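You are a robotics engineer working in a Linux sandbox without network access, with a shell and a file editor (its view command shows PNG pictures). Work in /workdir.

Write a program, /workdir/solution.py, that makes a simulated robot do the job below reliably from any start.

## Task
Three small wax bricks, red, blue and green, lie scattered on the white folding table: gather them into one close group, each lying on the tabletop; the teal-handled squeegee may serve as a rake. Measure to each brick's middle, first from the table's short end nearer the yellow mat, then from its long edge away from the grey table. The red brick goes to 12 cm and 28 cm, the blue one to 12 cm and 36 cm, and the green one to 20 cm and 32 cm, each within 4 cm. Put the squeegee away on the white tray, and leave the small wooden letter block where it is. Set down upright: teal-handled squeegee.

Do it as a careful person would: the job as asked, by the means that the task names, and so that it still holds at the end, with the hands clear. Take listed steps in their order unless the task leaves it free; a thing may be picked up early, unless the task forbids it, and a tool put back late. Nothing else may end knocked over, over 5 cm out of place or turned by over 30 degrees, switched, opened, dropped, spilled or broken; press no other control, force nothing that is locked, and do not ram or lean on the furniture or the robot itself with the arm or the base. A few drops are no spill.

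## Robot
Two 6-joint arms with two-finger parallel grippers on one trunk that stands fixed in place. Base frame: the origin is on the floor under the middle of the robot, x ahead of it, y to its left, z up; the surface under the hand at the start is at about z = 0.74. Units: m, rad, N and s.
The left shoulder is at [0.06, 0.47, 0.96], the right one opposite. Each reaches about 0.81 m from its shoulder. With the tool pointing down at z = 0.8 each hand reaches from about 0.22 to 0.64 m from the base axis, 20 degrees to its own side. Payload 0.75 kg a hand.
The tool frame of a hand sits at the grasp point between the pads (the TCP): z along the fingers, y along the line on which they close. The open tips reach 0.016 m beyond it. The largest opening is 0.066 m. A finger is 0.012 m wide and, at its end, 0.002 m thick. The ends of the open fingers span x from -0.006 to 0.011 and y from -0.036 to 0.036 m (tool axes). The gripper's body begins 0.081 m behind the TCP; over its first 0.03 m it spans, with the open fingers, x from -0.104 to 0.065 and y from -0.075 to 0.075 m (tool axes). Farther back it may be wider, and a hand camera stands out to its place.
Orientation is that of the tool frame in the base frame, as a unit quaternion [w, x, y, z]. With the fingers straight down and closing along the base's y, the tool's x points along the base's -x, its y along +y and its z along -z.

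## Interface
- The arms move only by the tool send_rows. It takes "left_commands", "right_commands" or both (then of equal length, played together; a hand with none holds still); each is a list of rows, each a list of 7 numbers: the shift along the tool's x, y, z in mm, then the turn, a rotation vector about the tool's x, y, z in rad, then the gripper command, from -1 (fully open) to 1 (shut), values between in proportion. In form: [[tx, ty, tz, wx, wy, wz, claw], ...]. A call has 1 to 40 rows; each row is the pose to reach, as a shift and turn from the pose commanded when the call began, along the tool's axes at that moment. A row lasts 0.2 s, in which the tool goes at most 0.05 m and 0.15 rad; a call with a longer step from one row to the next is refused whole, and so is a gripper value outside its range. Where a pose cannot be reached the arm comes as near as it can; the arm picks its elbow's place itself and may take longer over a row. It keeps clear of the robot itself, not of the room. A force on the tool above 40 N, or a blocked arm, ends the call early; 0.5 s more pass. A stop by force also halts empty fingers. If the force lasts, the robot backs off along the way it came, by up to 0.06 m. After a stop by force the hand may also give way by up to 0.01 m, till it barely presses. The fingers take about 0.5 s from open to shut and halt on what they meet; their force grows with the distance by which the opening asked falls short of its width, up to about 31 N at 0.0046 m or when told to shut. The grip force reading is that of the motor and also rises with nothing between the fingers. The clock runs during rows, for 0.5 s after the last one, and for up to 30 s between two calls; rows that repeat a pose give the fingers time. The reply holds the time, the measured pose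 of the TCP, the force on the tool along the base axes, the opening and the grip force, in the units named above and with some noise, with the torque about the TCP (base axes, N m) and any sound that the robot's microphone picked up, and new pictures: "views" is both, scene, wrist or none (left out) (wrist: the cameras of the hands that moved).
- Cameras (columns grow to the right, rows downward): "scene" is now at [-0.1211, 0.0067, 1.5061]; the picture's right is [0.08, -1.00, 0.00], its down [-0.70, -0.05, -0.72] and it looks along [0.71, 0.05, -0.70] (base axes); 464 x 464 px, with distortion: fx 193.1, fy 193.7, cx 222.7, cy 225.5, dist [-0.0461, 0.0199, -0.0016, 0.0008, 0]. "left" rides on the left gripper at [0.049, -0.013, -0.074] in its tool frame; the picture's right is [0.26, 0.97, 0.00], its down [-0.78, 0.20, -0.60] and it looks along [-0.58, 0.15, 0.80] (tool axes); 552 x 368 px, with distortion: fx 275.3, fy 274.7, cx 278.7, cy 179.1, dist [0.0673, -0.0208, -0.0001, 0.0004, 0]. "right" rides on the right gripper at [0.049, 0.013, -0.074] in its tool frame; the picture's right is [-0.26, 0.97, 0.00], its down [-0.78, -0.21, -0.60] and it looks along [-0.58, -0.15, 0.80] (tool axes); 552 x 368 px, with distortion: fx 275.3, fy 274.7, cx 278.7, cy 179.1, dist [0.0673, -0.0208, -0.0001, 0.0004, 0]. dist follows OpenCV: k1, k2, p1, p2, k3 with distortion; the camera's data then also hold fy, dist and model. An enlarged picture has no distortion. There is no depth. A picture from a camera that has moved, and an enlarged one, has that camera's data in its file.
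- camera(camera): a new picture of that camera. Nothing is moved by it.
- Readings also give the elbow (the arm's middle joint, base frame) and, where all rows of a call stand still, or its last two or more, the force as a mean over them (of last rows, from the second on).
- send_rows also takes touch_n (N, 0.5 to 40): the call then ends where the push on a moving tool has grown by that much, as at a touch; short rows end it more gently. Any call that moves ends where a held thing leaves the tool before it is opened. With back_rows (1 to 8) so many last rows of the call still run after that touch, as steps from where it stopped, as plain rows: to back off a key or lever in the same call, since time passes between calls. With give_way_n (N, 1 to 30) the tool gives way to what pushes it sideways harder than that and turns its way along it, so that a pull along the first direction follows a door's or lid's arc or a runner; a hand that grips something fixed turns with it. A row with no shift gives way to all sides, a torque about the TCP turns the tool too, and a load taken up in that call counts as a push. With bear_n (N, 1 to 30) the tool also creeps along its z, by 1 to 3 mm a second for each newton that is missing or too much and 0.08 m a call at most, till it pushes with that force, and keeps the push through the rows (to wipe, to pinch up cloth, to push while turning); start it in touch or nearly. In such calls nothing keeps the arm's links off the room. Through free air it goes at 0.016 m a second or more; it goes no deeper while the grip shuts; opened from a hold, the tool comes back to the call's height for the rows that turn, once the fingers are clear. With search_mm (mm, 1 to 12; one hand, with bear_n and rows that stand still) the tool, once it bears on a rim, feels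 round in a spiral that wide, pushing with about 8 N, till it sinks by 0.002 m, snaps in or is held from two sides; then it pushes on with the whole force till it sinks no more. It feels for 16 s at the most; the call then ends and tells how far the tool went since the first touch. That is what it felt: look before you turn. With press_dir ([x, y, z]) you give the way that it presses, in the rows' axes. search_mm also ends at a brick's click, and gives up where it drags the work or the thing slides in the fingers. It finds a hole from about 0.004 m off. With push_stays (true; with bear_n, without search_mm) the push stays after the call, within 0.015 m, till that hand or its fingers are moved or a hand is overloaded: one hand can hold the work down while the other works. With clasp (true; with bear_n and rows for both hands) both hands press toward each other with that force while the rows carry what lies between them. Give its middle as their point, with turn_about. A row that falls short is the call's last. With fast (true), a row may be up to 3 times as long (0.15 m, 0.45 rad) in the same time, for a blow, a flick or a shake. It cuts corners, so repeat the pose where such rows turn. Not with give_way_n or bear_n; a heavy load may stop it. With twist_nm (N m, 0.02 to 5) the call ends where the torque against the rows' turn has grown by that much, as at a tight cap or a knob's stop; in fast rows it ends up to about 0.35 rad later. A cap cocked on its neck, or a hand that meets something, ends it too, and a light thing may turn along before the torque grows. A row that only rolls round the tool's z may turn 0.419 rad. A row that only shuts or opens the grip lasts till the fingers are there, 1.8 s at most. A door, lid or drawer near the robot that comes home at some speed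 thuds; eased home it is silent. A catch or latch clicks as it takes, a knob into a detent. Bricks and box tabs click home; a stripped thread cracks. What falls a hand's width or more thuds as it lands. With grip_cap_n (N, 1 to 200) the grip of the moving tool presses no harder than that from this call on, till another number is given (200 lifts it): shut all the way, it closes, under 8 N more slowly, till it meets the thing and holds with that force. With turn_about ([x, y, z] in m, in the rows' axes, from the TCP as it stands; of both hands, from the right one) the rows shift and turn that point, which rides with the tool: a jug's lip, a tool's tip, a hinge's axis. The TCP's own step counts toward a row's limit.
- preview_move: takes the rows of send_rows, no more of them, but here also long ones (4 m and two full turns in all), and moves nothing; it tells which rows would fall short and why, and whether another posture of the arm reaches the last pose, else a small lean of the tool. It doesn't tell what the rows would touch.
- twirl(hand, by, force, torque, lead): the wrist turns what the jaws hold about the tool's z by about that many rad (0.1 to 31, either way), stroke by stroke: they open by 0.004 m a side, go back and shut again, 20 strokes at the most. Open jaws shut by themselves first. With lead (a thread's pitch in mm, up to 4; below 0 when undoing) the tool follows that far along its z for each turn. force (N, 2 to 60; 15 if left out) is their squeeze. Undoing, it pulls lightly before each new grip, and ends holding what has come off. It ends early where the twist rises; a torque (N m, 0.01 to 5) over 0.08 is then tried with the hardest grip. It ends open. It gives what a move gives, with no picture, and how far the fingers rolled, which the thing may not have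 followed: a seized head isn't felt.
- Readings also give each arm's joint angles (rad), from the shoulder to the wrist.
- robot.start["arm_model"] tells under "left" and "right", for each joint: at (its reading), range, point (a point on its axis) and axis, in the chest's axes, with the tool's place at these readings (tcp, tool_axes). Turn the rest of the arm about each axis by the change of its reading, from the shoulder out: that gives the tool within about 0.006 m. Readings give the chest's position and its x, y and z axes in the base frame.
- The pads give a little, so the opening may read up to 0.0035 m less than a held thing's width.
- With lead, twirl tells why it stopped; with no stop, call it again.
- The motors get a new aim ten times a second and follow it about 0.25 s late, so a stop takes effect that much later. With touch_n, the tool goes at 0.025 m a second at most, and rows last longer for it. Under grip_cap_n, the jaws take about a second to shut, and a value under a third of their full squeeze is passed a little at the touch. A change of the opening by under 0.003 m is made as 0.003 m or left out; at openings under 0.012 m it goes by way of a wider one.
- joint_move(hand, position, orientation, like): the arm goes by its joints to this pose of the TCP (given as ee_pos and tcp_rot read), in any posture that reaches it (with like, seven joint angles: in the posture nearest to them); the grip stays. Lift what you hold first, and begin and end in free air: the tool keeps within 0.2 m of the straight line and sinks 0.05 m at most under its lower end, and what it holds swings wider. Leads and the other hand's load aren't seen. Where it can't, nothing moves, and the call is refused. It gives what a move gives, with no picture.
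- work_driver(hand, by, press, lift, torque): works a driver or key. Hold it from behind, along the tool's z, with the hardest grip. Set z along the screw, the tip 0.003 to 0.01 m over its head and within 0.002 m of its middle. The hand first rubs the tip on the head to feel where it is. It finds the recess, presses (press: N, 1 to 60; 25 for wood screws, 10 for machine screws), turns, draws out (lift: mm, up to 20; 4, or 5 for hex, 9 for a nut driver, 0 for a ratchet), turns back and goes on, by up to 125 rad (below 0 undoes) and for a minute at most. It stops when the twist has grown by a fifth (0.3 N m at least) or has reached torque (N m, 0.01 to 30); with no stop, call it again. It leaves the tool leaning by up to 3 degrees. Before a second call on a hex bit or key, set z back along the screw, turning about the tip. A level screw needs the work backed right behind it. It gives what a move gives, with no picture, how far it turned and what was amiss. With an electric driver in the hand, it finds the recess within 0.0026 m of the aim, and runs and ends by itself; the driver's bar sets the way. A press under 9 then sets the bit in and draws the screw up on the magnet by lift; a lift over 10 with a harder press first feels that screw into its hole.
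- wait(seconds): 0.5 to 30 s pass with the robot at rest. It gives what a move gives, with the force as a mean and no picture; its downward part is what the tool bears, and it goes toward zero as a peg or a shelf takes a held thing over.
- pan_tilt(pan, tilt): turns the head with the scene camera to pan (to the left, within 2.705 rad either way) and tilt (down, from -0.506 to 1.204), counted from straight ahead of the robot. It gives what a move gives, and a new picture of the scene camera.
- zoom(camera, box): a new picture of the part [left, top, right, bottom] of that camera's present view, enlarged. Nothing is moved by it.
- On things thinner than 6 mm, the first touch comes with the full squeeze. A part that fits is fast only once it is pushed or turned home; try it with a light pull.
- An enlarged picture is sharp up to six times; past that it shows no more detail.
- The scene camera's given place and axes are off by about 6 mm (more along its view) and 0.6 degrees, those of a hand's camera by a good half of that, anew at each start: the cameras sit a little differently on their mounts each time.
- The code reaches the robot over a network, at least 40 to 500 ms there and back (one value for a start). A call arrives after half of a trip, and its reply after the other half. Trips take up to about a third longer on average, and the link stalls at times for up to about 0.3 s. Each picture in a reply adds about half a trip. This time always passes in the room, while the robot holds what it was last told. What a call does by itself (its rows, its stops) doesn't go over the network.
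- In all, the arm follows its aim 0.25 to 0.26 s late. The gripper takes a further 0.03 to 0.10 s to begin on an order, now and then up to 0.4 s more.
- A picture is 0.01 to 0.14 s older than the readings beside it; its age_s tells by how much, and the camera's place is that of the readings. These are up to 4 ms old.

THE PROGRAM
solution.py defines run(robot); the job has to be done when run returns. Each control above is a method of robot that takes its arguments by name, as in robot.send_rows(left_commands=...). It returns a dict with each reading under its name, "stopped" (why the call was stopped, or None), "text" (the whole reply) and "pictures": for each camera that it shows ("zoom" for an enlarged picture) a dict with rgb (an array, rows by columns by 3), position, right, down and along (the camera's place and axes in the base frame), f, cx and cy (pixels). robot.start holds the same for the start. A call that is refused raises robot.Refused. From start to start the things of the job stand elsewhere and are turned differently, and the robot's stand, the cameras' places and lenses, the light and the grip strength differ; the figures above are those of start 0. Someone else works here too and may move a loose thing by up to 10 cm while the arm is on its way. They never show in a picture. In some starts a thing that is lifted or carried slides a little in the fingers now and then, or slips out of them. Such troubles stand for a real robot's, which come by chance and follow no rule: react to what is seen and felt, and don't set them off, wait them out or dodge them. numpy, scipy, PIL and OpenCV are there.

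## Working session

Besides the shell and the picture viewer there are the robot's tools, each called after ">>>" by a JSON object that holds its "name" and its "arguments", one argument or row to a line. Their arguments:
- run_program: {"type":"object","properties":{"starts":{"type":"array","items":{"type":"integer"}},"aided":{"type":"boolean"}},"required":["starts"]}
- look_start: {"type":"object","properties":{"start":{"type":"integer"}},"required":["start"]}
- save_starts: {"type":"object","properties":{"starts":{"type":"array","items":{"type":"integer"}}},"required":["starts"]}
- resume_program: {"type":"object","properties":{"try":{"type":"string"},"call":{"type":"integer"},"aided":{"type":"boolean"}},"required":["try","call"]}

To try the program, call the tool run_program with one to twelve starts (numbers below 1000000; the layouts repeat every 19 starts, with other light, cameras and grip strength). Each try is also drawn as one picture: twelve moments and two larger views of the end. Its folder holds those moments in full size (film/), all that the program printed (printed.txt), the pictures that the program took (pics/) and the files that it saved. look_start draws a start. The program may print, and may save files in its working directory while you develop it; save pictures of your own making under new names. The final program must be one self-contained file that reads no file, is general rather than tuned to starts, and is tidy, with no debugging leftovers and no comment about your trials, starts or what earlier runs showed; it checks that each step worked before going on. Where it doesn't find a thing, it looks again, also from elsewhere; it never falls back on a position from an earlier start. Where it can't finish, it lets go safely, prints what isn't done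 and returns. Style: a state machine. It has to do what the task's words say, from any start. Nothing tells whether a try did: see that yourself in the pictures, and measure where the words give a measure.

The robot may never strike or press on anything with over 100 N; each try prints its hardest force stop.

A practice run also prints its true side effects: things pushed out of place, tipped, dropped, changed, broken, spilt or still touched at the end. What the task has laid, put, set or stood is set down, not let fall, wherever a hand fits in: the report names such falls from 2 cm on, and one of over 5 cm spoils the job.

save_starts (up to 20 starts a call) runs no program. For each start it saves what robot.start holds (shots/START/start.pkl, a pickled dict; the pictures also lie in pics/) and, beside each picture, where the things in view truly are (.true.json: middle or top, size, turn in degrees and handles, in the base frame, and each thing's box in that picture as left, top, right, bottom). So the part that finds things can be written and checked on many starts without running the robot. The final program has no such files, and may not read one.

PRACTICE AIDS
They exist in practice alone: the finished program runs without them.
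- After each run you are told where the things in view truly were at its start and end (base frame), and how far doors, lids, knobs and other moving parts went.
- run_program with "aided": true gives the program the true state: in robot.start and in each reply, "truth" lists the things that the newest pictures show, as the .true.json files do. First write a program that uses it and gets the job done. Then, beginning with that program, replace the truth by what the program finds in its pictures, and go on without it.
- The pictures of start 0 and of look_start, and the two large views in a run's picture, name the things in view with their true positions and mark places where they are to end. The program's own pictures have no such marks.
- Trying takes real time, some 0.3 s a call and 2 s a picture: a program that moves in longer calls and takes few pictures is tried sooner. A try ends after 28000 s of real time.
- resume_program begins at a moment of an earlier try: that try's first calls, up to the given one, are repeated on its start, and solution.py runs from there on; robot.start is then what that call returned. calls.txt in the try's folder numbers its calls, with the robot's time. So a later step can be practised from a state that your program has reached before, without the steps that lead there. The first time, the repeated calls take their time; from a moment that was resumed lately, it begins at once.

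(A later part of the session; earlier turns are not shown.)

>>> {"name": "run_program", "arguments": {
  "starts": [98,99,100,101,102,103,104,105,106,107,108,109]
}}

```text
start 98: the program ran to its end; ended at 230 s after 205 calls; force stops 0; side effects: none; picture: runs/026_start98/film.png
truly, at the start (base frame, m): encaustic wax cake middle [0.668, -0.18, 0.749], turned 68.0 degrees; white folding table top [1.19, -0.1, 0.74], turned 180.0 degrees; encaustic wax cake middle [0.568, -0.353, 0.749], turned -152.0 degrees; encaustic wax cake middle [0.385, -0.019, 0.749], turned -161.0 degrees; teal-handled squeegee middle [0.44, -0.361, 0.775], turned -72.0 degrees; gesso tray middle [0.405, 0.174, 0.749], turned 170.0 degrees; wood type letter A middle [0.636, -0.28, 0.751], turned 180.0 degrees; paint jar lid middle [0.577, 0.405, 0.9], turned 114.0 degrees; paint jar lid middle [0.669, 0.338, 0.9], turned 114.0 degrees; paint jar middle [0.577, 0.405, 0.865], turned 114.0 degrees
truly, at the end (base frame, m): encaustic wax cake middle [0.488, -0.151, 0.749], turned 80.0 degrees; white folding table top [1.19, -0.1, 0.74], turned 180.0 degrees; encaustic wax cake middle [0.401, -0.191, 0.749], turned -141.0 degrees; encaustic wax cake middle [0.404, -0.11, 0.749], turned -164.0 degrees; teal-handled squeegee middle [0.404, 0.175, 0.787], turned 51.0 degrees; gesso tray middle [0.405, 0.174, 0.749], turned 170.0 degrees; paint jar lid middle [0.577, 0.405, 0.9], turned 114.0 degrees; paint jar middle [0.577, 0.405, 0.865], turned 114.0 degrees; paint jar lid middle [0.52, 0.6, 0.809], turned 160.0 degrees; paint jar lid middle [0.578, 0.405, 0.817], turned 105.0 degrees; paint jar middle [0.52, 0.6, 0.778], turned 160.0 degrees; paint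 jar middle [0.578, 0.405, 0.782], turned 105.0 degrees; paint jar lid middle [0.669, 0.338, 0.9], turned 114.0 degrees; paint jar lid middle [0.702, 0.452, 0.9], turned 114.0 degrees; flat paint brush middle [0.32, 0.74, 0.745], turned -177.0 degrees; fluid paint bottle lid middle [0.62, 0.67, 0.847], turned -170.0 degrees
attempts {'red': 2, 'blue': 1, 'green': 1, 'squeegee': 2}

start 99: the program ran to its end; ended at 307 s after 248 calls; force stops 0; side effects: none; picture: runs/026_start99/film.png
truly, at the start (base frame, m): encaustic wax cake middle [0.595, -0.059, 0.749], turned 73.0 degrees; white folding table top [1.19, 0.1, 0.74], turned 180.0 degrees; encaustic wax cake middle [0.53, -0.153, 0.749], turned 166.0 degrees; encaustic wax cake middle [0.68, 0.16, 0.749], turned -69.0 degrees; teal-handled squeegee middle [0.393, -0.217, 0.775], turned 84.0 degrees; gesso tray middle [0.419, 0.294, 0.749], turned -144.0 degrees; wood type letter A middle [0.757, -0.08, 0.751], turned 180.0 degrees; paint jar lid middle [0.669, 0.538, 0.9], turned 114.0 degrees; paint jar middle [0.669, 0.538, 0.865], turned 114.0 degrees; paint jar lid middle [0.577, 0.605, 0.9], turned 114.0 degrees; paint jar lid middle [0.67, 0.538, 0.817], turned 105.0 degrees; paint jar middle [0.577, 0.605, 0.865], turned 114.0 degrees; paint jar lid middle [0.578, 0.605, 0.817], turned 105.0 degrees
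truly, at the end (base frame, m): encaustic wax cake middle [0.479, 0.041, 0.749], turned 74.0 degrees; white folding table top [1.19, 0.1, 0.74], turned 180.0 degrees; encaustic wax cake middle [0.399, 0.013, 0.749], turned 179.0 degrees; encaustic wax cake middle [0.401, 0.087, 0.749], turned -91.0 degrees; teal-handled squeegee middle [0.42, 0.292, 0.787], turned 91.0 degrees; gesso tray middle [0.419, 0.294, 0.749], turned -144.0 degrees; paint jar lid middle [0.577, 0.605, 0.9], turned 114.0 degrees; paint jar middle [0.577, 0.605, 0.865], turned 114.0 degrees; paint jar lid middle [0.578, 0.605, 0.817], turned 105.0 degrees; paint jar lid middle [0.669, 0.538, 0.9], turned 114.0 degrees; paint jar middle [0.578, 0.605, 0.782], turned 105.0 degrees; paint jar middle [0.669, 0.538, 0.865], turned 114.0 degrees; paint jar lid middle [0.67, 0.538, 0.817], turned 105.0 degrees; paint jar middle [0.67, 0.538, 0.782], turned 105.0 degrees; paint jar lid middle [0.702, 0.652, 0.9], turned 114.0 degrees; paint jar lid middle [0.52, 0.8, 0.809], turned 160.0 degrees
attempts {'red': 1, 'blue': 2, 'green': 3, 'squeegee': 2}

start 100: the program ran to its end; ended at 275 s after 245 calls; force stops 0; side effects: none; picture: runs/026_start100/film.png
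truly, at the start (base frame, m): encaustic wax cake middle [0.656, -0.238, 0.749], turned 180.0 degrees; white folding table top [1.19, -0.1, 0.74], turned 180.0 degrees; encaustic wax cake middle [0.575, -0.216, 0.749], turned 161.0 degrees; encaustic wax cake middle [0.581, -0.073, 0.749], turned -85.0 degrees; teal-handled squeegee middle [0.375, -0.282, 0.775], turned 8.0 degrees; gesso tray middle [0.449, 0.102, 0.749], turned 97.0 degrees; wood type letter A middle [0.68, -0.321, 0.751], turned 180.0 degrees; paint jar lid middle [0.577, 0.405, 0.9], turned 114.0 degrees; paint jar middle [0.577, 0.405, 0.865], turned 114.0 degrees; paint jar lid middle [0.669, 0.338, 0.9], turned 114.0 degrees; paint jar middle [0.669, 0.338, 0.865], turned 114.0 degrees; paint jar lid middle [0.578, 0.405, 0.817], turned 105.0 degrees; paint jar lid middle [0.67, 0.338, 0.817], turned 105.0 degrees; paint jar middle [0.578, 0.405, 0.782], turned 105.0 degrees
truly, at the end (base frame, m): encaustic wax cake middle [0.48, -0.159, 0.749], turned -163.0 degrees; white folding table top [1.19, -0.1, 0.74], turned 180.0 degrees; encaustic wax cake middle [0.408, -0.181, 0.749], turned 45.0 degrees; encaustic wax cake middle [0.399, -0.106, 0.749], turned -74.0 degrees; teal-handled squeegee middle [0.451, 0.104, 0.787], turned 40.0 degrees; gesso tray middle [0.452, 0.101, 0.749], turned 96.0 degrees; paint jar lid middle [0.577, 0.405, 0.9], turned 114.0 degrees; paint jar middle [0.577, 0.405, 0.865], turned 114.0 degrees; paint jar lid middle [0.52, 0.6, 0.809], turned 160.0 degrees; paint jar lid middle [0.578, 0.405, 0.817], turned 105.0 degrees; paint jar middle [0.52, 0.6, 0.778], turned 160.0 degrees; paint jar middle [0.578, 0.405, 0.782], turned 105.0 degrees; paint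 jar lid middle [0.669, 0.338, 0.9], turned 114.0 degrees; flat paint brush middle [0.32, 0.74, 0.745], turned -177.0 degrees; paint jar lid middle [0.702, 0.452, 0.9], turned 114.0 degrees; paint jar middle [0.669, 0.338, 0.865], turned 114.0 degrees
attempts {'red': 1, 'blue': 1, 'green': 1, 'squeegee': 4}     #102 SLID 33 grip [ 3.53   1.024 42.187]
    #137 SLID 47 grip [ 0.77   0.552 52.438]
    #141 SLID 24 grip [ 1.928 -4.738 76.737]
   #142 STOPPED stopped in row 1 (right hand): the held thing left the tool

start 101: the program ran to its end; ended at 294 s after 242 calls; force stops 0; side effects: squeegee tipped; teal-handled squeegee was let fall 4 cm into its place; picture: runs/026_start101/film.png
truly, at the start (base frame, m): encaustic wax cake middle [0.542, -0.174, 0.749], turned 177.0 degrees; white folding table top [1.14, -0.1, 0.74], turned 180.0 degrees; encaustic wax cake middle [0.542, -0.319, 0.749], turned 16.0 degrees; encaustic wax cake middle [0.614, 0.114, 0.749], turned 65.0 degrees; teal-handled squeegee middle [0.414, -0.394, 0.775], turned 122.0 degrees; gesso tray middle [0.357, 0.123, 0.749], turned 83.0 degrees; wood type letter A middle [0.758, -0.28, 0.751], turned 180.0 degrees; paint jar lid middle [0.619, 0.338, 0.9], turned 114.0 degrees; paint jar lid middle [0.527, 0.405, 0.9], turned 114.0 degrees; paint jar middle [0.619, 0.338, 0.865], turned 114.0 degrees; paint jar middle [0.527, 0.405, 0.865], turned 114.0 degrees
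truly, at the end (base frame, m): encaustic wax cake middle [0.43, -0.153, 0.749], turned 70.0 degrees; white folding table top [1.14, -0.1, 0.74], turned 180.0 degrees; encaustic wax cake middle [0.345, -0.19, 0.749], turned -5.0 degrees; encaustic wax cake middle [0.355, -0.104, 0.749], turned 5.0 degrees; teal-handled squeegee middle [0.394, 0.163, 0.774], turned 148.0 degrees; gesso tray middle [0.356, 0.125, 0.749], turned 83.0 degrees; paint jar lid middle [0.527, 0.405, 0.9], turned 114.0 degrees; paint jar middle [0.527, 0.405, 0.865], turned 114.0 degrees; paint jar lid middle [0.47, 0.6, 0.809], turned 160.0 degrees; paint jar lid middle [0.528, 0.405, 0.817], turned 105.0 degrees; paint jar middle [0.47, 0.6, 0.778], turned 160.0 degrees; paint jar middle [0.528, 0.405, 0.782], turned 105.0 degrees; paint jar lid middle [0.619, 0.338, 0.9], turned 114.0 degrees; paint jar lid middle [0.652, 0.452, 0.9], turned 114.0 degrees; paint jar middle [0.619, 0.338, 0.865], turned 114.0 degrees; paint jar middle [0.652, 0.452, 0.865], turned 114.0 degrees
attempts {'red': 1, 'blue': 1, 'green': 1, 'squeegee': 10}    #178 STOPPED stopped in row 3 (left hand): the held thing left the tool;
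Not done: the squeegee is not in its place.

start 102: the program ran to its end; ended at 239 s after 200 calls; force stops 0; side effects: none; picture: runs/026_start102/film.png
truly, at the start (base frame, m): encaustic wax cake middle [0.691, -0.217, 0.749], turned 31.0 degrees; white folding table top [1.14, -0.15, 0.74], turned -180.0 degrees; encaustic wax cake middle [0.513, -0.461, 0.749], turned -74.0 degrees; encaustic wax cake middle [0.486, -0.052, 0.749], turned -125.0 degrees; teal-handled squeegee middle [0.297, -0.359, 0.775], turned -24.0 degrees; gesso tray middle [0.362, 0.144, 0.749], turned -6.0 degrees; wood type letter A middle [0.63, -0.309, 0.751], turned -180.0 degrees; paint jar lid middle [0.619, 0.288, 0.9], turned 114.0 degrees; paint jar lid middle [0.527, 0.355, 0.9], turned 114.0 degrees; paint jar middle [0.619, 0.288, 0.865], turned 114.0 degrees; paint jar middle [0.527, 0.355, 0.865], turned 114.0 degrees; paint jar lid middle [0.62, 0.288, 0.817], turned 105.0 degrees; paint jar middle [0.62, 0.288, 0.782], turned 105.0 degrees; paint jar middle [0.528, 0.355, 0.782], turned 105.0 degrees
truly, at the end (base frame, m): encaustic wax cake middle [0.436, -0.213, 0.749], turned 43.0 degrees; white folding table top [1.14, -0.15, 0.74], turned -180.0 degrees; encaustic wax cake middle [0.34, -0.232, 0.749], turned -86.0 degrees; encaustic wax cake middle [0.348, -0.152, 0.749], turned -165.0 degrees; teal-handled squeegee middle [0.362, 0.139, 0.787], turned 51.0 degrees; gesso tray middle [0.362, 0.144, 0.749], turned -6.0 degrees; paint jar lid middle [0.527, 0.355, 0.9], turned 114.0 degrees; paint jar lid middle [0.47, 0.55, 0.809], turned 160.0 degrees; paint jar middle [0.527, 0.355, 0.865], turned 114.0 degrees; paint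 jar middle [0.47, 0.55, 0.778], turned 160.0 degrees; paint jar lid middle [0.528, 0.355, 0.817], turned 105.0 degrees; fluid paint bottle lid middle [0.57, 0.62, 0.847], turned -170.0 degrees; paint jar middle [0.528, 0.355, 0.782], turned 105.0 degrees; paint jar lid middle [0.652, 0.402, 0.9], turned 114.0 degrees; paint jar lid middle [0.619, 0.288, 0.9], turned 114.0 degrees; paint jar middle [0.652, 0.402, 0.865], turned 114.0 degrees
attempts {'red': 1, 'blue': 1, 'green': 1, 'squeegee': 2}

start 103: the program ran to its end; ended at 228 s after 174 calls; force stops 0; side effects: none; picture: runs/026_start103/film.png
truly, at the start (base frame, m): encaustic wax cake middle [0.683, -0.183, 0.749], turned -133.0 degrees; white folding table top [1.09, -0.1, 0.74], turned 180.0 degrees; encaustic wax cake middle [0.55, -0.209, 0.749], turned 176.0 degrees; encaustic wax cake middle [0.632, 0.116, 0.749], turned -100.0 degrees; teal-handled squeegee middle [0.399, -0.279, 0.775], turned -75.0 degrees; gesso tray middle [0.4, 0.068, 0.749], turned 3.0 degrees; wood type letter A middle [0.707, -0.28, 0.751], turned 180.0 degrees; paint jar lid middle [0.569, 0.338, 0.9], turned 114.0 degrees; paint jar lid middle [0.477, 0.405, 0.9], turned 114.0 degrees; paint jar middle [0.569, 0.338, 0.865], turned 114.0 degrees; paint jar middle [0.477, 0.405, 0.865], turned 114.0 degrees; paint jar lid middle [0.57, 0.338, 0.817], turned 105.0 degrees; paint jar lid middle [0.478, 0.405, 0.817], turned 105.0 degrees; paint jar middle [0.57, 0.338, 0.782], turned 105.0 degrees; paint jar middle [0.478, 0.405, 0.782], turned 105.0 degrees
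truly, at the end (base frame, m): encaustic wax cake middle [0.392, -0.155, 0.749], turned -113.0 degrees; white folding table top [1.09, -0.1, 0.74], turned 180.0 degrees; encaustic wax cake middle [0.295, -0.192, 0.749], turned 89.0 degrees; encaustic wax cake middle [0.299, -0.127, 0.749], turned -174.0 degrees; teal-handled squeegee middle [0.399, 0.07, 0.787], turned -121.0 degrees; gesso tray middle [0.401, 0.069, 0.749], turned 3.0 degrees; paint jar lid middle [0.477, 0.405, 0.9], turned 114.0 degrees; paint jar middle [0.477, 0.405, 0.865], turned 114.0 degrees; paint jar lid middle [0.478, 0.405, 0.817], turned 105.0 degrees; paint jar lid middle [0.42, 0.6, 0.809], turned 160.0 degrees; paint jar middle [0.478, 0.405, 0.782], turned 105.0 degrees; paint jar lid middle [0.602, 0.452, 0.9], turned 114.0 degrees; paint jar middle [0.42, 0.6, 0.778], turned 160.0 degrees; paint jar lid middle [0.569, 0.338, 0.9], turned 114.0 degrees; paint jar middle [0.602, 0.452, 0.865], turned 114.0 degrees; paint jar middle [0.569, 0.338, 0.865], turned 114.0 degrees
attempts {'red': 1, 'blue': 2, 'green': 1, 'squeegee': 1}

start 104: the program ran to its end; ended at 221 s after 208 calls; force stops 0; side effects: none; picture: runs/026_start104/film.png
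truly, at the start (base frame, m): encaustic wax cake middle [0.637, -0.081, 0.749], turned 95.0 degrees; white folding table top [1.24, -0.051, 0.74], turned 180.0 degrees; encaustic wax cake middle [0.461, -0.326, 0.749], turned -159.0 degrees; encaustic wax cake middle [0.659, 0.107, 0.749], turned -64.0 degrees; teal-handled squeegee middle [0.447, -0.214, 0.775], turned 174.0 degrees; gesso tray middle [0.396, 0.161, 0.749], turned 20.0 degrees; wood type letter A middle [0.73, -0.277, 0.751], turned 180.0 degrees; paint jar lid middle [0.627, 0.455, 0.9], turned 114.0 degrees; paint jar middle [0.627, 0.455, 0.865], turned 114.0 degrees; paint jar lid middle [0.719, 0.388, 0.9], turned 114.0 degrees; paint jar middle [0.719, 0.388, 0.865], turned 114.0 degrees; paint jar lid middle [0.628, 0.455, 0.817], turned 105.0 degrees; paint jar lid middle [0.72, 0.388, 0.817], turned 105.0 degrees; paint jar middle [0.628, 0.455, 0.782], turned 105.0 degrees
truly, at the end (base frame, m): encaustic wax cake middle [0.54, -0.11, 0.749], turned 98.0 degrees; white folding table top [1.24, -0.051, 0.74], turned 180.0 degrees; encaustic wax cake middle [0.449, -0.136, 0.749], turned -177.0 degrees; encaustic wax cake middle [0.455, -0.06, 0.749], turned -77.0 degrees; teal-handled squeegee middle [0.397, 0.164, 0.787], turned 143.0 degrees; gesso tray middle [0.398, 0.159, 0.749], turned 20.0 degrees; paint jar lid middle [0.627, 0.455, 0.9], turned 114.0 degrees; paint jar middle [0.627, 0.455, 0.865], turned 114.0 degrees; paint jar lid middle [0.628, 0.455, 0.817], turned 105.0 degrees; paint jar lid middle [0.57, 0.65, 0.809], turned 160.0 degrees; paint jar middle [0.628, 0.455, 0.782], turned 105.0 degrees; paint jar middle [0.57, 0.65, 0.778], turned 160.0 degrees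; paint jar lid middle [0.719, 0.388, 0.9], turned 114.0 degrees; paint jar middle [0.719, 0.388, 0.865], turned 114.0 degrees; flat paint brush middle [0.37, 0.79, 0.745], turned -177.0 degrees; paint jar lid middle [0.752, 0.502, 0.9], turned 114.0 degrees
attempts {'red': 1, 'blue': 2, 'green': 1, 'squeegee': 2}

start 105: the program ran to its end; ended at 246 s after 199 calls; force stops 0; side effects: none; picture: runs/026_start105/film.png
truly, at the start (base frame, m): encaustic wax cake middle [0.599, -0.064, 0.749], turned 17.0 degrees; white folding table top [1.14, 0.05, 0.74], turned 180.0 degrees; encaustic wax cake middle [0.548, -0.191, 0.749], turned 107.0 degrees; encaustic wax cake middle [0.638, 0.077, 0.749], turned 38.0 degrees; teal-handled squeegee middle [0.332, -0.252, 0.775], turned 53.0 degrees; gesso tray middle [0.394, 0.225, 0.749], turned 158.0 degrees; wood type letter A middle [0.63, -0.161, 0.751], turned 180.0 degrees
truly, at the end (base frame, m): encaustic wax cake middle [0.44, -0.005, 0.749], turned 31.0 degrees; white folding table top [1.14, 0.05, 0.74], turned 180.0 degrees; encaustic wax cake middle [0.339, -0.033, 0.749], turned 91.0 degrees; encaustic wax cake middle [0.345, 0.045, 0.749], turned 15.0 degrees; teal-handled squeegee middle [0.391, 0.225, 0.787], turned -143.0 degrees; gesso tray middle [0.397, 0.225, 0.749], turned 157.0 degrees; paint jar lid middle [0.527, 0.555, 0.9], turned 114.0 degrees; paint jar middle [0.527, 0.555, 0.865], turned 114.0 degrees; paint jar lid middle [0.528, 0.555, 0.817], turned 105.0 degrees; paint jar lid middle [0.619, 0.488, 0.9], turned 114.0 degrees; paint jar middle [0.528, 0.555, 0.782], turned 105.0 degrees; paint jar middle [0.619, 0.488, 0.865], turned 114.0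 degrees; paint jar lid middle [0.62, 0.488, 0.817], turned 105.0 degrees; paint jar lid middle [0.652, 0.602, 0.9], turned 114.0 degrees; paint jar middle [0.62, 0.488, 0.782], turned 105.0 degrees; paint jar middle [0.652, 0.602, 0.865], turned 114.0 degrees
attempts {'red': 1, 'blue': 1, 'green': 1, 'squeegee': 2}

start 106: the program ran to its end; ended at 209 s after 205 calls; force stops 0; side effects: none; picture: runs/026_start106/film.png
truly, at the start (base frame, m): encaustic wax cake middle [0.554, -0.214, 0.749], turned -123.0 degrees; white folding table top [1.14, -0.1, 0.74], turned 180.0 degrees; encaustic wax cake middle [0.619, -0.321, 0.749], turned -34.0 degrees; encaustic wax cake middle [0.529, 0.119, 0.749], turned -169.0 degrees; teal-handled squeegee middle [0.42, -0.425, 0.775], turned -51.0 degrees; gesso tray middle [0.381, 0.185, 0.749], turned 127.0 degrees; paint jar lid middle [0.619, 0.338, 0.9], turned 114.0 degrees; paint jar middle [0.619, 0.338, 0.865], turned 114.0 degrees; paint jar lid middle [0.527, 0.405, 0.9], turned 114.0 degrees; paint jar middle [0.527, 0.405, 0.865], turned 114.0 degrees; paint jar lid middle [0.62, 0.338, 0.817], turned 105.0 degrees; paint jar lid middle [0.528, 0.405, 0.817], turned 105.0 degrees; paint jar middle [0.62, 0.338, 0.782], turned 105.0 degrees; paint jar middle [0.528, 0.405, 0.782], turned 105.0 degrees; wood type letter A middle [0.735, -0.28, 0.751], turned 180.0 degrees; paint jar lid middle [0.652, 0.452, 0.9], turned 114.0 degrees
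truly, at the end (base frame, m): encaustic wax cake middle [0.429, -0.141, 0.749], turned -89.0 degrees; white folding table top [1.14, -0.1, 0.74], turned 180.0 degrees; encaustic wax cake middle [0.346, -0.184, 0.749], turned 1.0 degrees; encaustic wax cake middle [0.347, -0.102, 0.749], turned -178.0 degrees; teal-handled squeegee middle [0.38, 0.187, 0.787], turned -108.0 degrees; gesso tray middle [0.381, 0.185, 0.749], turned 127.0 degrees; paint jar lid middle [0.527, 0.405, 0.9], turned 114.0 degrees; paint jar middle [0.527, 0.405, 0.865], turned 114.0 degrees; paint jar lid middle [0.47, 0.6, 0.809], turned 160.0 degrees; paint jar lid middle [0.528, 0.405, 0.817], turned 105.0 degrees; paint jar middle [0.47, 0.6, 0.778], turned 160.0 degrees; paint jar middle [0.528, 0.405, 0.782], turned 105.0 degrees; paint jar lid middle [0.619, 0.338, 0.9], turned 114.0 degrees; paint jar lid middle [0.652, 0.452, 0.9], turned 114.0 degrees; paint jar middle [0.619, 0.338, 0.865], turned 114.0 degrees; paint jar middle [0.652, 0.452, 0.865], turned 114.0 degrees
attempts {'red': 1, 'blue': 1, 'green': 1, 'squeegee': 2}

start 107: the program ran to its end; ended at 240 s after 218 calls; force stops 0; side effects: none; picture: runs/026_start107/film.png
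truly, at the start (base frame, m): encaustic wax cake middle [0.579, -0.187, 0.749], turned -174.0 degrees; white folding table top [1.19, -0.05, 0.74], turned -180.0 degrees; encaustic wax cake middle [0.445, -0.315, 0.749], turned -93.0 degrees; encaustic wax cake middle [0.585, -0.018, 0.749], turned 95.0 degrees; teal-handled squeegee middle [0.351, -0.267, 0.775], turned 92.0 degrees; gesso tray middle [0.359, 0.205, 0.749], turned 157.0 degrees; wood type letter A middle [0.637, -0.23, 0.751], turned -180.0 degrees
truly, at the end (base frame, m): encaustic wax cake middle [0.485, -0.105, 0.749], turned 57.0 degrees; white folding table top [1.19, -0.05, 0.74], turned -180.0 degrees; encaustic wax cake middle [0.394, -0.14, 0.749], turned -78.0 degrees; encaustic wax cake middle [0.408, -0.06, 0.749], turned 105.0 degrees; teal-handled squeegee middle [0.362, 0.208, 0.787], turned 33.0 degrees; gesso tray middle [0.359, 0.205, 0.749], turned 157.0 degrees; paint jar lid middle [0.577, 0.455, 0.9], turned 114.0 degrees; paint jar middle [0.577, 0.455, 0.865], turned 114.0 degrees; paint jar lid middle [0.578, 0.455, 0.817], turned 105.0 degrees; paint jar lid middle [0.52, 0.65, 0.809], turned 160.0 degrees; paint jar middle [0.578, 0.455, 0.782], turned 105.0 degrees; paint jar middle [0.52, 0.65, 0.778], turned 160.0 degrees; paint jar lid middle [0.669, 0.388, 0.9], turned 114.0 degrees; paint jar middle [0.669, 0.388, 0.865], turned 114.0 degrees; paint jar lid middle [0.702, 0.502, 0.9], turned 114.0 degrees; paint jar lid middle [0.67, 0.388, 0.817], turned 105.0 degrees
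attempts {'red': 1, 'blue': 1, 'green': 2, 'squeegee': 2}

start 108: the program ran to its end; ended at 268 s after 240 calls; force stops 0; side effects: none; picture: runs/026_start108/film.png
truly, at the start (base frame, m): encaustic wax cake middle [0.652, -0.122, 0.749], turned 153.0 degrees; white folding table top [1.09, -0.1, 0.74], turned 180.0 degrees; encaustic wax cake middle [0.628, -0.394, 0.749], turned -43.0 degrees; encaustic wax cake middle [0.577, 0.12, 0.749], turned 134.0 degrees; teal-handled squeegee middle [0.288, -0.405, 0.775], turned 74.0 degrees; gesso tray middle [0.337, 0.106, 0.749], turned -120.0 degrees; paint jar lid middle [0.569, 0.338, 0.9], turned 114.0 degrees; paint jar middle [0.569, 0.338, 0.865], turned 114.0 degrees; paint jar lid middle [0.477, 0.405, 0.9], turned 114.0 degrees; paint jar lid middle [0.57, 0.338, 0.817], turned 105.0 degrees; paint jar middle [0.477, 0.405, 0.865], turned 114.0 degrees; paint jar lid middle [0.478, 0.405, 0.817], turned 105.0 degrees; paint jar middle [0.57, 0.338, 0.782], turned 105.0 degrees; wood type letter A middle [0.722, -0.28, 0.751], turned 180.0 degrees; paint jar middle [0.478, 0.405, 0.782], turned 105.0 degrees
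truly, at the end (base frame, m): encaustic wax cake middle [0.384, -0.156, 0.749], turned 167.0 degrees; white folding table top [1.09, -0.1, 0.74], turned 180.0 degrees; encaustic wax cake middle [0.3, -0.18, 0.749], turned 2.0 degrees; encaustic wax cake middle [0.292, -0.113, 0.749], turned -6.0 degrees; teal-handled squeegee middle [0.336, 0.096, 0.787], turned 177.0 degrees; gesso tray middle [0.338, 0.106, 0.749], turned -120.0 degrees; paint jar lid middle [0.477, 0.405, 0.9], turned 114.0 degrees; paint jar middle [0.477, 0.405, 0.865], turned 114.0 degrees; paint jar lid middle [0.478, 0.405, 0.817], turned 105.0 degrees; paint jar lid middle [0.42, 0.6, 0.809], turned 160.0 degrees; paint jar middle [0.478, 0.405, 0.782], turned 105.0 degrees; paint jar middle [0.42, 0.6, 0.778], turned 160.0 degrees; paint jar lid middle [0.602, 0.452, 0.9], turned 114.0 degrees; paint jar lid middle [0.569, 0.338, 0.9], turned 114.0 degrees; paint jar middle [0.602, 0.452, 0.865], turned 114.0 degrees; paint jar middle [0.569, 0.338, 0.865], turned 114.0 degrees
attempts {'red': 2, 'blue': 2, 'green': 1, 'squeegee': 2}

start 109: the program ran to its end; ended at 196 s after 190 calls; force stops 0; side effects: none; picture: runs/026_start109/film.png
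truly, at the start (base frame, m): encaustic wax cake middle [0.52, -0.155, 0.749], turned 143.0 degrees; white folding table top [1.19, 0.0, 0.74], turned 180.0 degrees; encaustic wax cake middle [0.61, -0.168, 0.749], turned 163.0 degrees; encaustic wax cake middle [0.581, 0.047, 0.749], turned -3.0 degrees; teal-handled squeegee middle [0.484, -0.246, 0.775], turned -168.0 degrees; gesso tray middle [0.393, 0.228, 0.749], turned -180.0 degrees; wood type letter A middle [0.68, -0.217, 0.751], turned 180.0 degrees
truly, at the end (base frame, m): encaustic wax cake middle [0.499, -0.05, 0.749], turned 152.0 degrees; white folding table top [1.19, 0.0, 0.74], turned 180.0 degrees; encaustic wax cake middle [0.407, -0.073, 0.749], turned -176.0 degrees; encaustic wax cake middle [0.404, 0.003, 0.749], turned -18.0 degrees; teal-handled squeegee middle [0.394, 0.222, 0.787], turned -126.0 degrees; gesso tray middle [0.394, 0.228, 0.749], turned -180.0 degrees; paint jar lid middle [0.577, 0.505, 0.9], turned 114.0 degrees; paint jar middle [0.577, 0.505, 0.865], turned 114.0 degrees; paint jar lid middle [0.578, 0.505, 0.817], turned 105.0 degrees; paint jar middle [0.578, 0.505, 0.782], turned 105.0 degrees; paint jar lid middle [0.669, 0.438, 0.9], turned 114.0 degrees; paint jar lid middle [0.52, 0.7, 0.809], turned 160.0 degrees; paint jar middle [0.669, 0.438, 0.865], turned 114.0 degrees; paint jar middle [0.52, 0.7, 0.778], turned 160.0 degrees; paint jar lid middle [0.67, 0.438, 0.817], turned 105.0 degrees; paint jar lid middle [0.702, 0.552, 0.9], turned 114.0 degrees
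attempts {'red': 2, 'blue': 1, 'green': 1, 'squeegee': 2}
```

```bash
cd /workdir && grep -n "PLAN" runs/026_start101/log.txt | cut -c1-200; awk '/#15[0-9]\] choose/{f=1} f' runs/026_start101/log.txt | head -0; sed -n '/PLAN carry.*squeegee/,$p' runs/026_start101/log.txt | cut -c1-190 | head -120
```

```text
12:   PLAN carry right lean 0 cost 0.1 final True red [ 0.547 -0.325  0.749] hd 106 tilt 0.0 mis 0.00 -> red [ 0.349 -0.194  0.749] hd 90 tilt 0.0 mis 0.00
54:   PLAN carry left lean 35 cost 2.6 final True blue [0.619 0.112 0.749] hd -29 tilt 0.0 mis 0.00 -> blue [ 0.349 -0.114  0.749] hd -90 tilt 0.0 mis 0.00
96:   PLAN carry right lean 15 cost 2.0 final True green [ 0.547 -0.179  0.749] hd 86 tilt 0.0 mis 0.00 -> green [ 0.429 -0.154  0.749] hd -15 tilt 0.0 mis 0.00
138:   PLAN carry right lean 12 cost 3.1 final False squeegee [ 0.419 -0.401  0.775] hd -59 tilt 0.1 mis 0.00 -> squeegee [ 0.325 -0.     0.775] hd 0 tilt 0.0 mis 0.00
201:   PLAN carry left lean 24 cost 0.8 final True squeegee [0.324 0.001 0.775] hd -6 tilt 0.1 mis 0.00 -> squeegee [0.361 0.121 0.787] hd -39 tilt 0.0 mis 0.00
241:   PLAN carry left lean 12 cost 0.9 final True squeegee [0.388 0.169 0.787] hd -31 tilt 0.0 mis 0.00 -> squeegee [0.359 0.122 0.787] hd -42 tilt 0.0 mis 0.00
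256:   PLAN carry left lean 0 cost 1.4 final True squeegee [0.388 0.169 0.787] hd -31 tilt 0.0 mis 0.00 -> squeegee [0.359 0.122 0.787] hd -42 tilt 0.0 mis 0.00
273:   PLAN carry left lean 12 cost 2.9 final True squeegee [0.388 0.169 0.787] hd -31 tilt 0.0 mis 0.00 -> squeegee [0.359 0.122 0.787] hd -42 tilt 0.0 mis 0.00
290:   PLAN carry left lean 0 cost 3.4 final True squeegee [0.388 0.169 0.787] hd -31 tilt 0.0 mis 0.00 -> squeegee [0.359 0.122 0.787] hd -42 tilt 0.0 mis 0.00
307:   PLAN carry left lean 12 cost 4.9 final True squeegee [0.388 0.169 0.787] hd -31 tilt 0.0 mis 0.00 -> squeegee [0.359 0.122 0.787] hd -42 tilt 0.0 mis 0.00
322:   PLAN carry left lean 0 cost 5.4 final True squeegee [0.388 0.169 0.787] hd -31 tilt 0.0 mis 0.00 -> squeegee [0.359 0.122 0.787] hd -42 tilt 0.0 mis 0.00
339:   PLAN carry left lean 12 cost 6.9 final True squeegee [0.388 0.169 0.787] hd -31 tilt 0.0 mis 0.00 -> squeegee [0.359 0.122 0.787] hd -42 tilt 0.0 mis 0.00
354:   PLAN carry left lean 0 cost 7.4 final True squeegee [0.388 0.169 0.787] hd -31 tilt 0.0 mis 0.00 -> squeegee [0.359 0.122 0.787] hd -42 tilt 0.0 mis 0.00
   PLAN carry right lean 12 cost 3.1 final False squeegee [ 0.419 -0.401  0.775] hd -59 tilt 0.1 mis 0.00 -> squeegee [ 0.325 -0.     0.775] hd 0 tilt 0.0 mis 0.00
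[127s #100] reach
      #101 move right [ 0.407 -0.38   0.96 ] ok True err [ 4.5 -2.7 -0.1] str 0.411 F [-11.9, -2.9, -1.2] op 0.0659
      #102 move right [ 0.407 -0.38   0.901] ok True err [-0.7  2.7  1.3] str 0.375 F [1.8, -0.3, 7.0] op 0.0659
    #104 sight squeegee [ 0.423 -0.4    0.774] hd -54 tilt 1.6 mis 0.02 off [ 3.601  0.393 -1.579] up [-0.547  1.496]
      #105 move right [ 0.413 -0.386  0.855] ok True err [-1.9 -0.5  0.5] str 0.361 F [2.1, 3.1, 5.9] op 0.0659
    #106 sight squeegee [ 0.421 -0.396  0.773] hd -53 tilt 1.9 mis 0.02 off [-2.249  3.95  -0.623] up [-1.202  1.472]
      #107 move right [ 0.419 -0.394  0.793] ok True err [1.8 0.3 0.1] str 0.351 F [2.3, 1.8, 6.0] op 0.0659
      #108 move right [ 0.42  -0.395  0.79 ] ok True err [ 1.7  0.4 -1.1] str 0.351 F [2.1, 1.9, 5.3] op 0.0659
      #109 move right [ 0.42  -0.396  0.787] ok True err [ 1.2  0.5 -2.2] str 0.351 F [-1.0, 0.6, 5.4] op 0.0659
      #110 move right [ 0.42  -0.396  0.785] ok True err [ 1.2 -0.8 -1.7] str 0.351 F [-5.5, -0.8, 6.1] op 0.0659
      #111 move right [ 0.421 -0.397  0.782] ok True err [ 2.7  0.1 -0.8] str 0.351 F [-2.4, 0.5, 4.7] op 0.0659
[142s #111] grip
    #113 held -2 grip [10.032  0.154  6.343]
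    opening 0.0315
[143s #113] carry
      #114 move right [ 0.423 -0.397  0.825] ok True err [-0.6 -0.1 -3.3] str 0.357 F [-1.3, 0.9, -11.7] op 0.0315
    #115 held -0 grip [10.652  0.155  6.313]
      #116 move right [ 0.415 -0.357  0.825] ok True err [1.2 0.5 2.7] str 0.360 F [-6.6, -4.0, -5.0] op 0.0315
    #117 held 0 grip [10.119 -0.117  6.445]
      #118 move right [ 0.406 -0.317  0.825] ok True err [-1.  -2.4  1.2] str 0.367 F [-9.6, -5.7, 2.1] op 0.0315
    #119 held 0 grip [10.811 -0.017  6.662]
      #120 move right [ 0.397 -0.277  0.825] ok True err [-0.7 -0.2 -1. ] str 0.378 F [-9.5, -8.7, -0.3] op 0.0315
    #121 held -0 grip [10.063  0.131  6.364]
      #122 move right [ 0.389 -0.236  0.825] ok True err [ 1.2  1.6 -0. ] str 0.393 F [-9.7, -10.2, -0.2] op 0.0315
    #123 held 1 grip [9.531 0.357 6.917]
      #124 move right [ 0.38  -0.196  0.825] ok True err [-0.7 -2.1  0.7] str 0.411 F [-8.1, -9.7, 0.1] op 0.0315
    #125 held -0 grip [9.366 0.161 6.842]
      #126 move right [ 0.371 -0.156  0.825] ok True err [ 0.8 -1.  -1. ] str 0.432 F [-8.6, -11.6, -0.1] op 0.0315
    #127 held -0 grip [ 8.901 -0.113  6.712]
      #128 move right [ 0.363 -0.116  0.825] ok True err [ 0.4  0.8 -0.5] str 0.454 F [-8.3, -13.7, -0.9] op 0.0315
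    #129 held 0 grip [9.306 0.274 6.855]
      #130 move right [ 0.354 -0.076  0.825] ok True err [-0.2 -0.7 -0.6] str 0.479 F [-8.5, -14.4, -0.4] op 0.0315
    #131 held -0 grip [9.025 0.266 6.852]
      #132 move right [ 0.345 -0.036  0.825] ok True err [ 0.  -1.1 -0.6] str 0.506 F [-9.4, -15.9, -0.7] op 0.0315
    #133 held -0 grip [8.509 0.35  6.734]
      #134 move right [0.336 0.004 0.825] ok True err [-0.9  0.2 -0.9] str 0.534 F [-8.4, -19.8, 0.1] op 0.0315
    #135 held -0 grip [8.099 0.593 6.34 ]
[159s #136] set_down
      #137 move right [0.334 0.005 0.792] ok True err [-0.4  1.   0.7] str 0.529 F [1.5, 4.0, 3.2] op 0.0315
      #138 move right [0.334 0.005 0.789] ok True err [-0.2  0.6  0.3] str 0.528 F [0.1, 1.6, 3.7] op 0.0315
      #139 move right [0.334 0.005 0.786] ok True err [-0.1  0.6  0.1] str 0.528 F [0.4, 2.5, 2.5] op 0.0315
      #140 move right [0.334 0.005 0.783] ok True err [-0.2 -0.2  0.9] str 0.528 F [1.3, 2.3, 2.7] op 0.0315
      #141 move right [0.334 0.005 0.78 ] ok True err [-0.3 -0.1  0.6] str 0.528 F [-1.9, -1.6, 5.3] op 0.0315
      #142 move right [0.334 0.005 0.777] ok True err [-0.5  0.4  2.8] str 0.528 F [-4.2, -6.1, 7.0] op 0.0315
      #143 move right [0.334 0.005 0.774] ok True err [-0.8  1.1  3.6] str 0.528 F [-3.9, -3.2, 7.4] op 0.0315
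      #144 move right [0.334 0.005 0.771] ok True err [-1.4  1.2  5.7] str 0.528 F [-6.6, -11.0, 9.9] op 0.0315
    LAND squeegee let_go -3.3 -2.8
[167s #144] let_go
      #145 move right [0.333 0.006 0.777] ok True err [-2.2  1.3  0.6] str 0.528 F [-1.6, -3.5, -8.6] op 0.0315
    #147 SEAT squeegee [0.321 0.001 0.778] hd -4 tilt 0.2 mis 0.03 foot-tray [ -40.08  -119.914]
      #148 move right [0.33  0.009 0.789] ok True err [-0.1  1.8  0.8] str 0.530 F [0.0, -1.5, -8.8] op 0.0543
[170s #148] survey
      #149 move right [0.324 0.011 0.869] ok True err [0.7 2.4 0.8] str 0.539 F [0.0, -0.3, -7.5] op 0.0543
      #150 move right [0.318 0.001 0.96 ] ok True err [ 0.7 -0.7  0.3] str 0.573 F [-12.2, -20.0, -5.8] op 0.0543
      #151 move right [ 0.34 -0.47  1.02] ok True err [-3.3 -0.2 -2.3] str 0.382 F [1.0, 0.6, -8.3] op 0.066
      tray [0.361 0.121 0.749] hd 174 tilt 0.0 mis 0.00
      block [ 0.764 -0.285  0.752] hd 96 tilt 0.0 mis 0.07
      red [ 0.349 -0.195  0.749] hd 86 tilt 0.0 mis 0.03
      blue [ 0.36  -0.108  0.749] hd 98 tilt 0.0 mis 0.07
      green [ 0.434 -0.157  0.749] hd 159 tilt 0.0 mis 0.10
      squeegee [0.324 0.001 0.775] hd 174 tilt 0.1 mis 0.04
[178s #152] choose
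   PLAN carry left lean 24 cost 0.8 final True squeegee [0.324 0.001 0.775] hd -6 tilt 0.1 mis 0.00 -> squeegee [0.361 0.121 0.787] hd -39 tilt 0.0 mis 0.00
[178s #152] reach
      #154 move left [0.275 0.006 0.96 ] ok True err [ 3.3  2.1 -9. ] str 0.548 F [-8.6, 19.5, -3.9] op 0.0659
      #155 move left [0.275 0.006 0.899] ok True err [ 0.9  2.6 -1.3] str 0.489 F [6.8, -19.4, -2.6] op 0.0659
    #157 sight squeegee [0.345 0.033 0.774] hd -6 tilt 5.8 mis 0.03 off [21.384 32.406 -1.591] up [-1.311 -5.678]
      #158 move left [0.312 0.028 0.855] ok True err [-1.2 -2.5  4.8] str 0.488 F [-5.2, 11.6, 3.4] op 0.0659
      #159 move left [0.312 0.028 0.855] ok True err [-1.2  1.2 -1.7] str 0.488 F [0.2, -3.2, 4.3] op 0.0659
    #160 sight squeegee [0.345 0.026 0.774] hd -5 tilt 2.3 mis 0.02 off [-0.718 -7.08   0.556] up [ 0.88  -2.089]
      #161 move left [0.339 0.026 0.799] ok True err [-0.3 -0.8 -0.1] str 0.487 F [-7.4, 14.3, 4.8] op 0.0659
      #162 move left [0.34  0.026 0.796] ok True err [ 0.3 -1.3 -0.5] str 0.488 F [-7.5, 13.8, 4.4] op 0.0659
      #163 move left [0.342 0.026 0.793] ok True err [ 1.5 -1.4 -0.3] str 0.488 F [-7.5, 14.4, 4.9] op 0.0659
      #164 move left [0.343 0.026 0.791] ok True err [ 1.  -1.8  0.6] str 0.488 F [-5.8, 11.4, 5.1] op 0.0659
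      #165 move left [0.344 0.026 0.788] ok True err [ 0.8 -1.8  0.5] str 0.489 F [-7.0, 13.4, 4.8] op 0.0659
[195s #165] grip
    #167 held 0 grip [-2.606 -4.877 14.07 ]
    opening 0.0315
[196s #167] carry
      #168 move left [0.345 0.022 0.834] ok True err [-0.9  3.3 -5.5] str 0.494 F [-0.6, -0.1, -10.5] op 0.0315
    #169 held 0 grip [-2.86  -5.191 14.434]
      #170 move left [0.351 0.046 0.834] ok True err [-2.1  0.4 -1.5] str 0.470 F [7.4, -16.8, -8.2] op 0.0315
    #171 held -0 grip [-2.417 -5.338 14.307]
      #172 move left [0.356 0.065 0.834] ok True err [ 1.4  0.1 -1.3] str 0.452 F [8.4, -15.5, -7.2] op 0.0315
    #173 held 0 grip [-2.206 -5.359 14.339]
      #174 move left [0.366 0.102 0.834] ok True err [ 0.6 -0.3  2.9] str 0.417 F [9.5, -13.8, -7.7] op 0.0315
    #175 held -0 grip [-1.322 -4.857 14.135]
      #176 move left [0.37  0.12  0.834] ok True err [-0.8 -0.5 -1. ] str 0.400 F [9.1, -12.2, -8.1] op 0.0315
    #177 held 3 grip [-7.275 -7.892 16.883]
   #178 STOPPED stopped in row 3 (left hand): the held thing left the tool; the commanded pose is now the measured one
      #178 move left [0.375 0.138 0.834] ok False err [ 1.5 -1.9  8.5] str 0.383 F [2.4, -2.0, 0.6] op 0.0
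[206s #178] survey
      #179 move left [0.367 0.144 0.919] ok True err [0.2 0.8 0.7] str 0.392 F [-0.8, -1.2, -9.1] op 0.0
      #180 move left [0.367 0.145 0.96 ] ok True err [ 0.  -1.5 -0.5] str 0.490 F [-10.7, 11.2, -3.4] op 0.0
      #181 move left [0.34 0.47 1.02] ok True err [ 0.8 -5.6  1. ] str 0.382 F [8.2, -0.5, -2.7] op 0.0657
      tray [0.359 0.122 0.749] hd 171 tilt 0.0 mis 0.00
      block [ 0.763 -0.285  0.752] hd 90 tilt 0.0 mis 0.06
      red [ 0.349 -0.195  0.749] hd 85 tilt 0.0 mis 0.04
      blue [ 0.36  -0.108  0.749] hd 98 tilt 0.0 mis 0.06
      green [ 0.433 -0.157  0.749] hd 159 tilt 0.0 mis 0.12
      squeegee [0.388 0.169 0.787] hd 149 tilt 0.0 mis 0.11
[211s #182] choose
   PLAN carry left lean 12 cost 0.9 final True squeegee [0.388 0.169 0.787] hd -31 tilt 0.0 mis 0.00 -> squeegee [0.359 0.122 0.787] hd -42 tilt 0.0 mis 0.00
[211s #182] reach
      #183 move left [0.367 0.182 0.96 ] ok True err [-2.   9.3 -3.9] str 0.466 F [-10.2, 9.7, -4.5] op 0.0657
      #184 move left [0.367 0.182 0.913] ok True err [ 0.8 -0.8 -1.7] str 0.409 F [12.1, -11.7, -1.6] op 0.0657
    #186 sight None 
[216s #186] survey
      #187 move left [0.368 0.181 0.96 ] ok True err [-1.9 -0.4  0.7] str 0.467 F [-12.4, 10.6, -4.0] op 0.0657
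      #188 move left [0.34 0.47 1.02] ok True err [ 0.9 -3.9 -2. ] str 0.382 F [2.2, -0.9, -7.4] op 0.0657
      tray [0.359 0.122 0.749] hd 171 tilt 0.0 mis 0.00
      block [ 0.763 -0.285  0.752] hd 90 tilt 0.0 mis 0.06
      red [ 0.349 -0.195  0.749] hd 86 tilt 0.0 mis 0.03
      blue [ 0.36  -0.108  0.749] hd 98 tilt 0.0 mis 0.07
      green [ 0.433 -0.157  0.749] hd 158 tilt 0.0 mis 0.12
      squeegee [0.388 0.169 0.787] hd 149 tilt 0.0 mis 0.11
[221s #189] choose
   PLAN carry left lean 0 cost 1.4 final True squeegee [0.388 0.169 0.787] hd -31 tilt 0.0 mis 0.00 -> squeegee [0.359 0.122 0.787] hd -42 tilt 0.0 mis 0.00
[221s #189] reach
```

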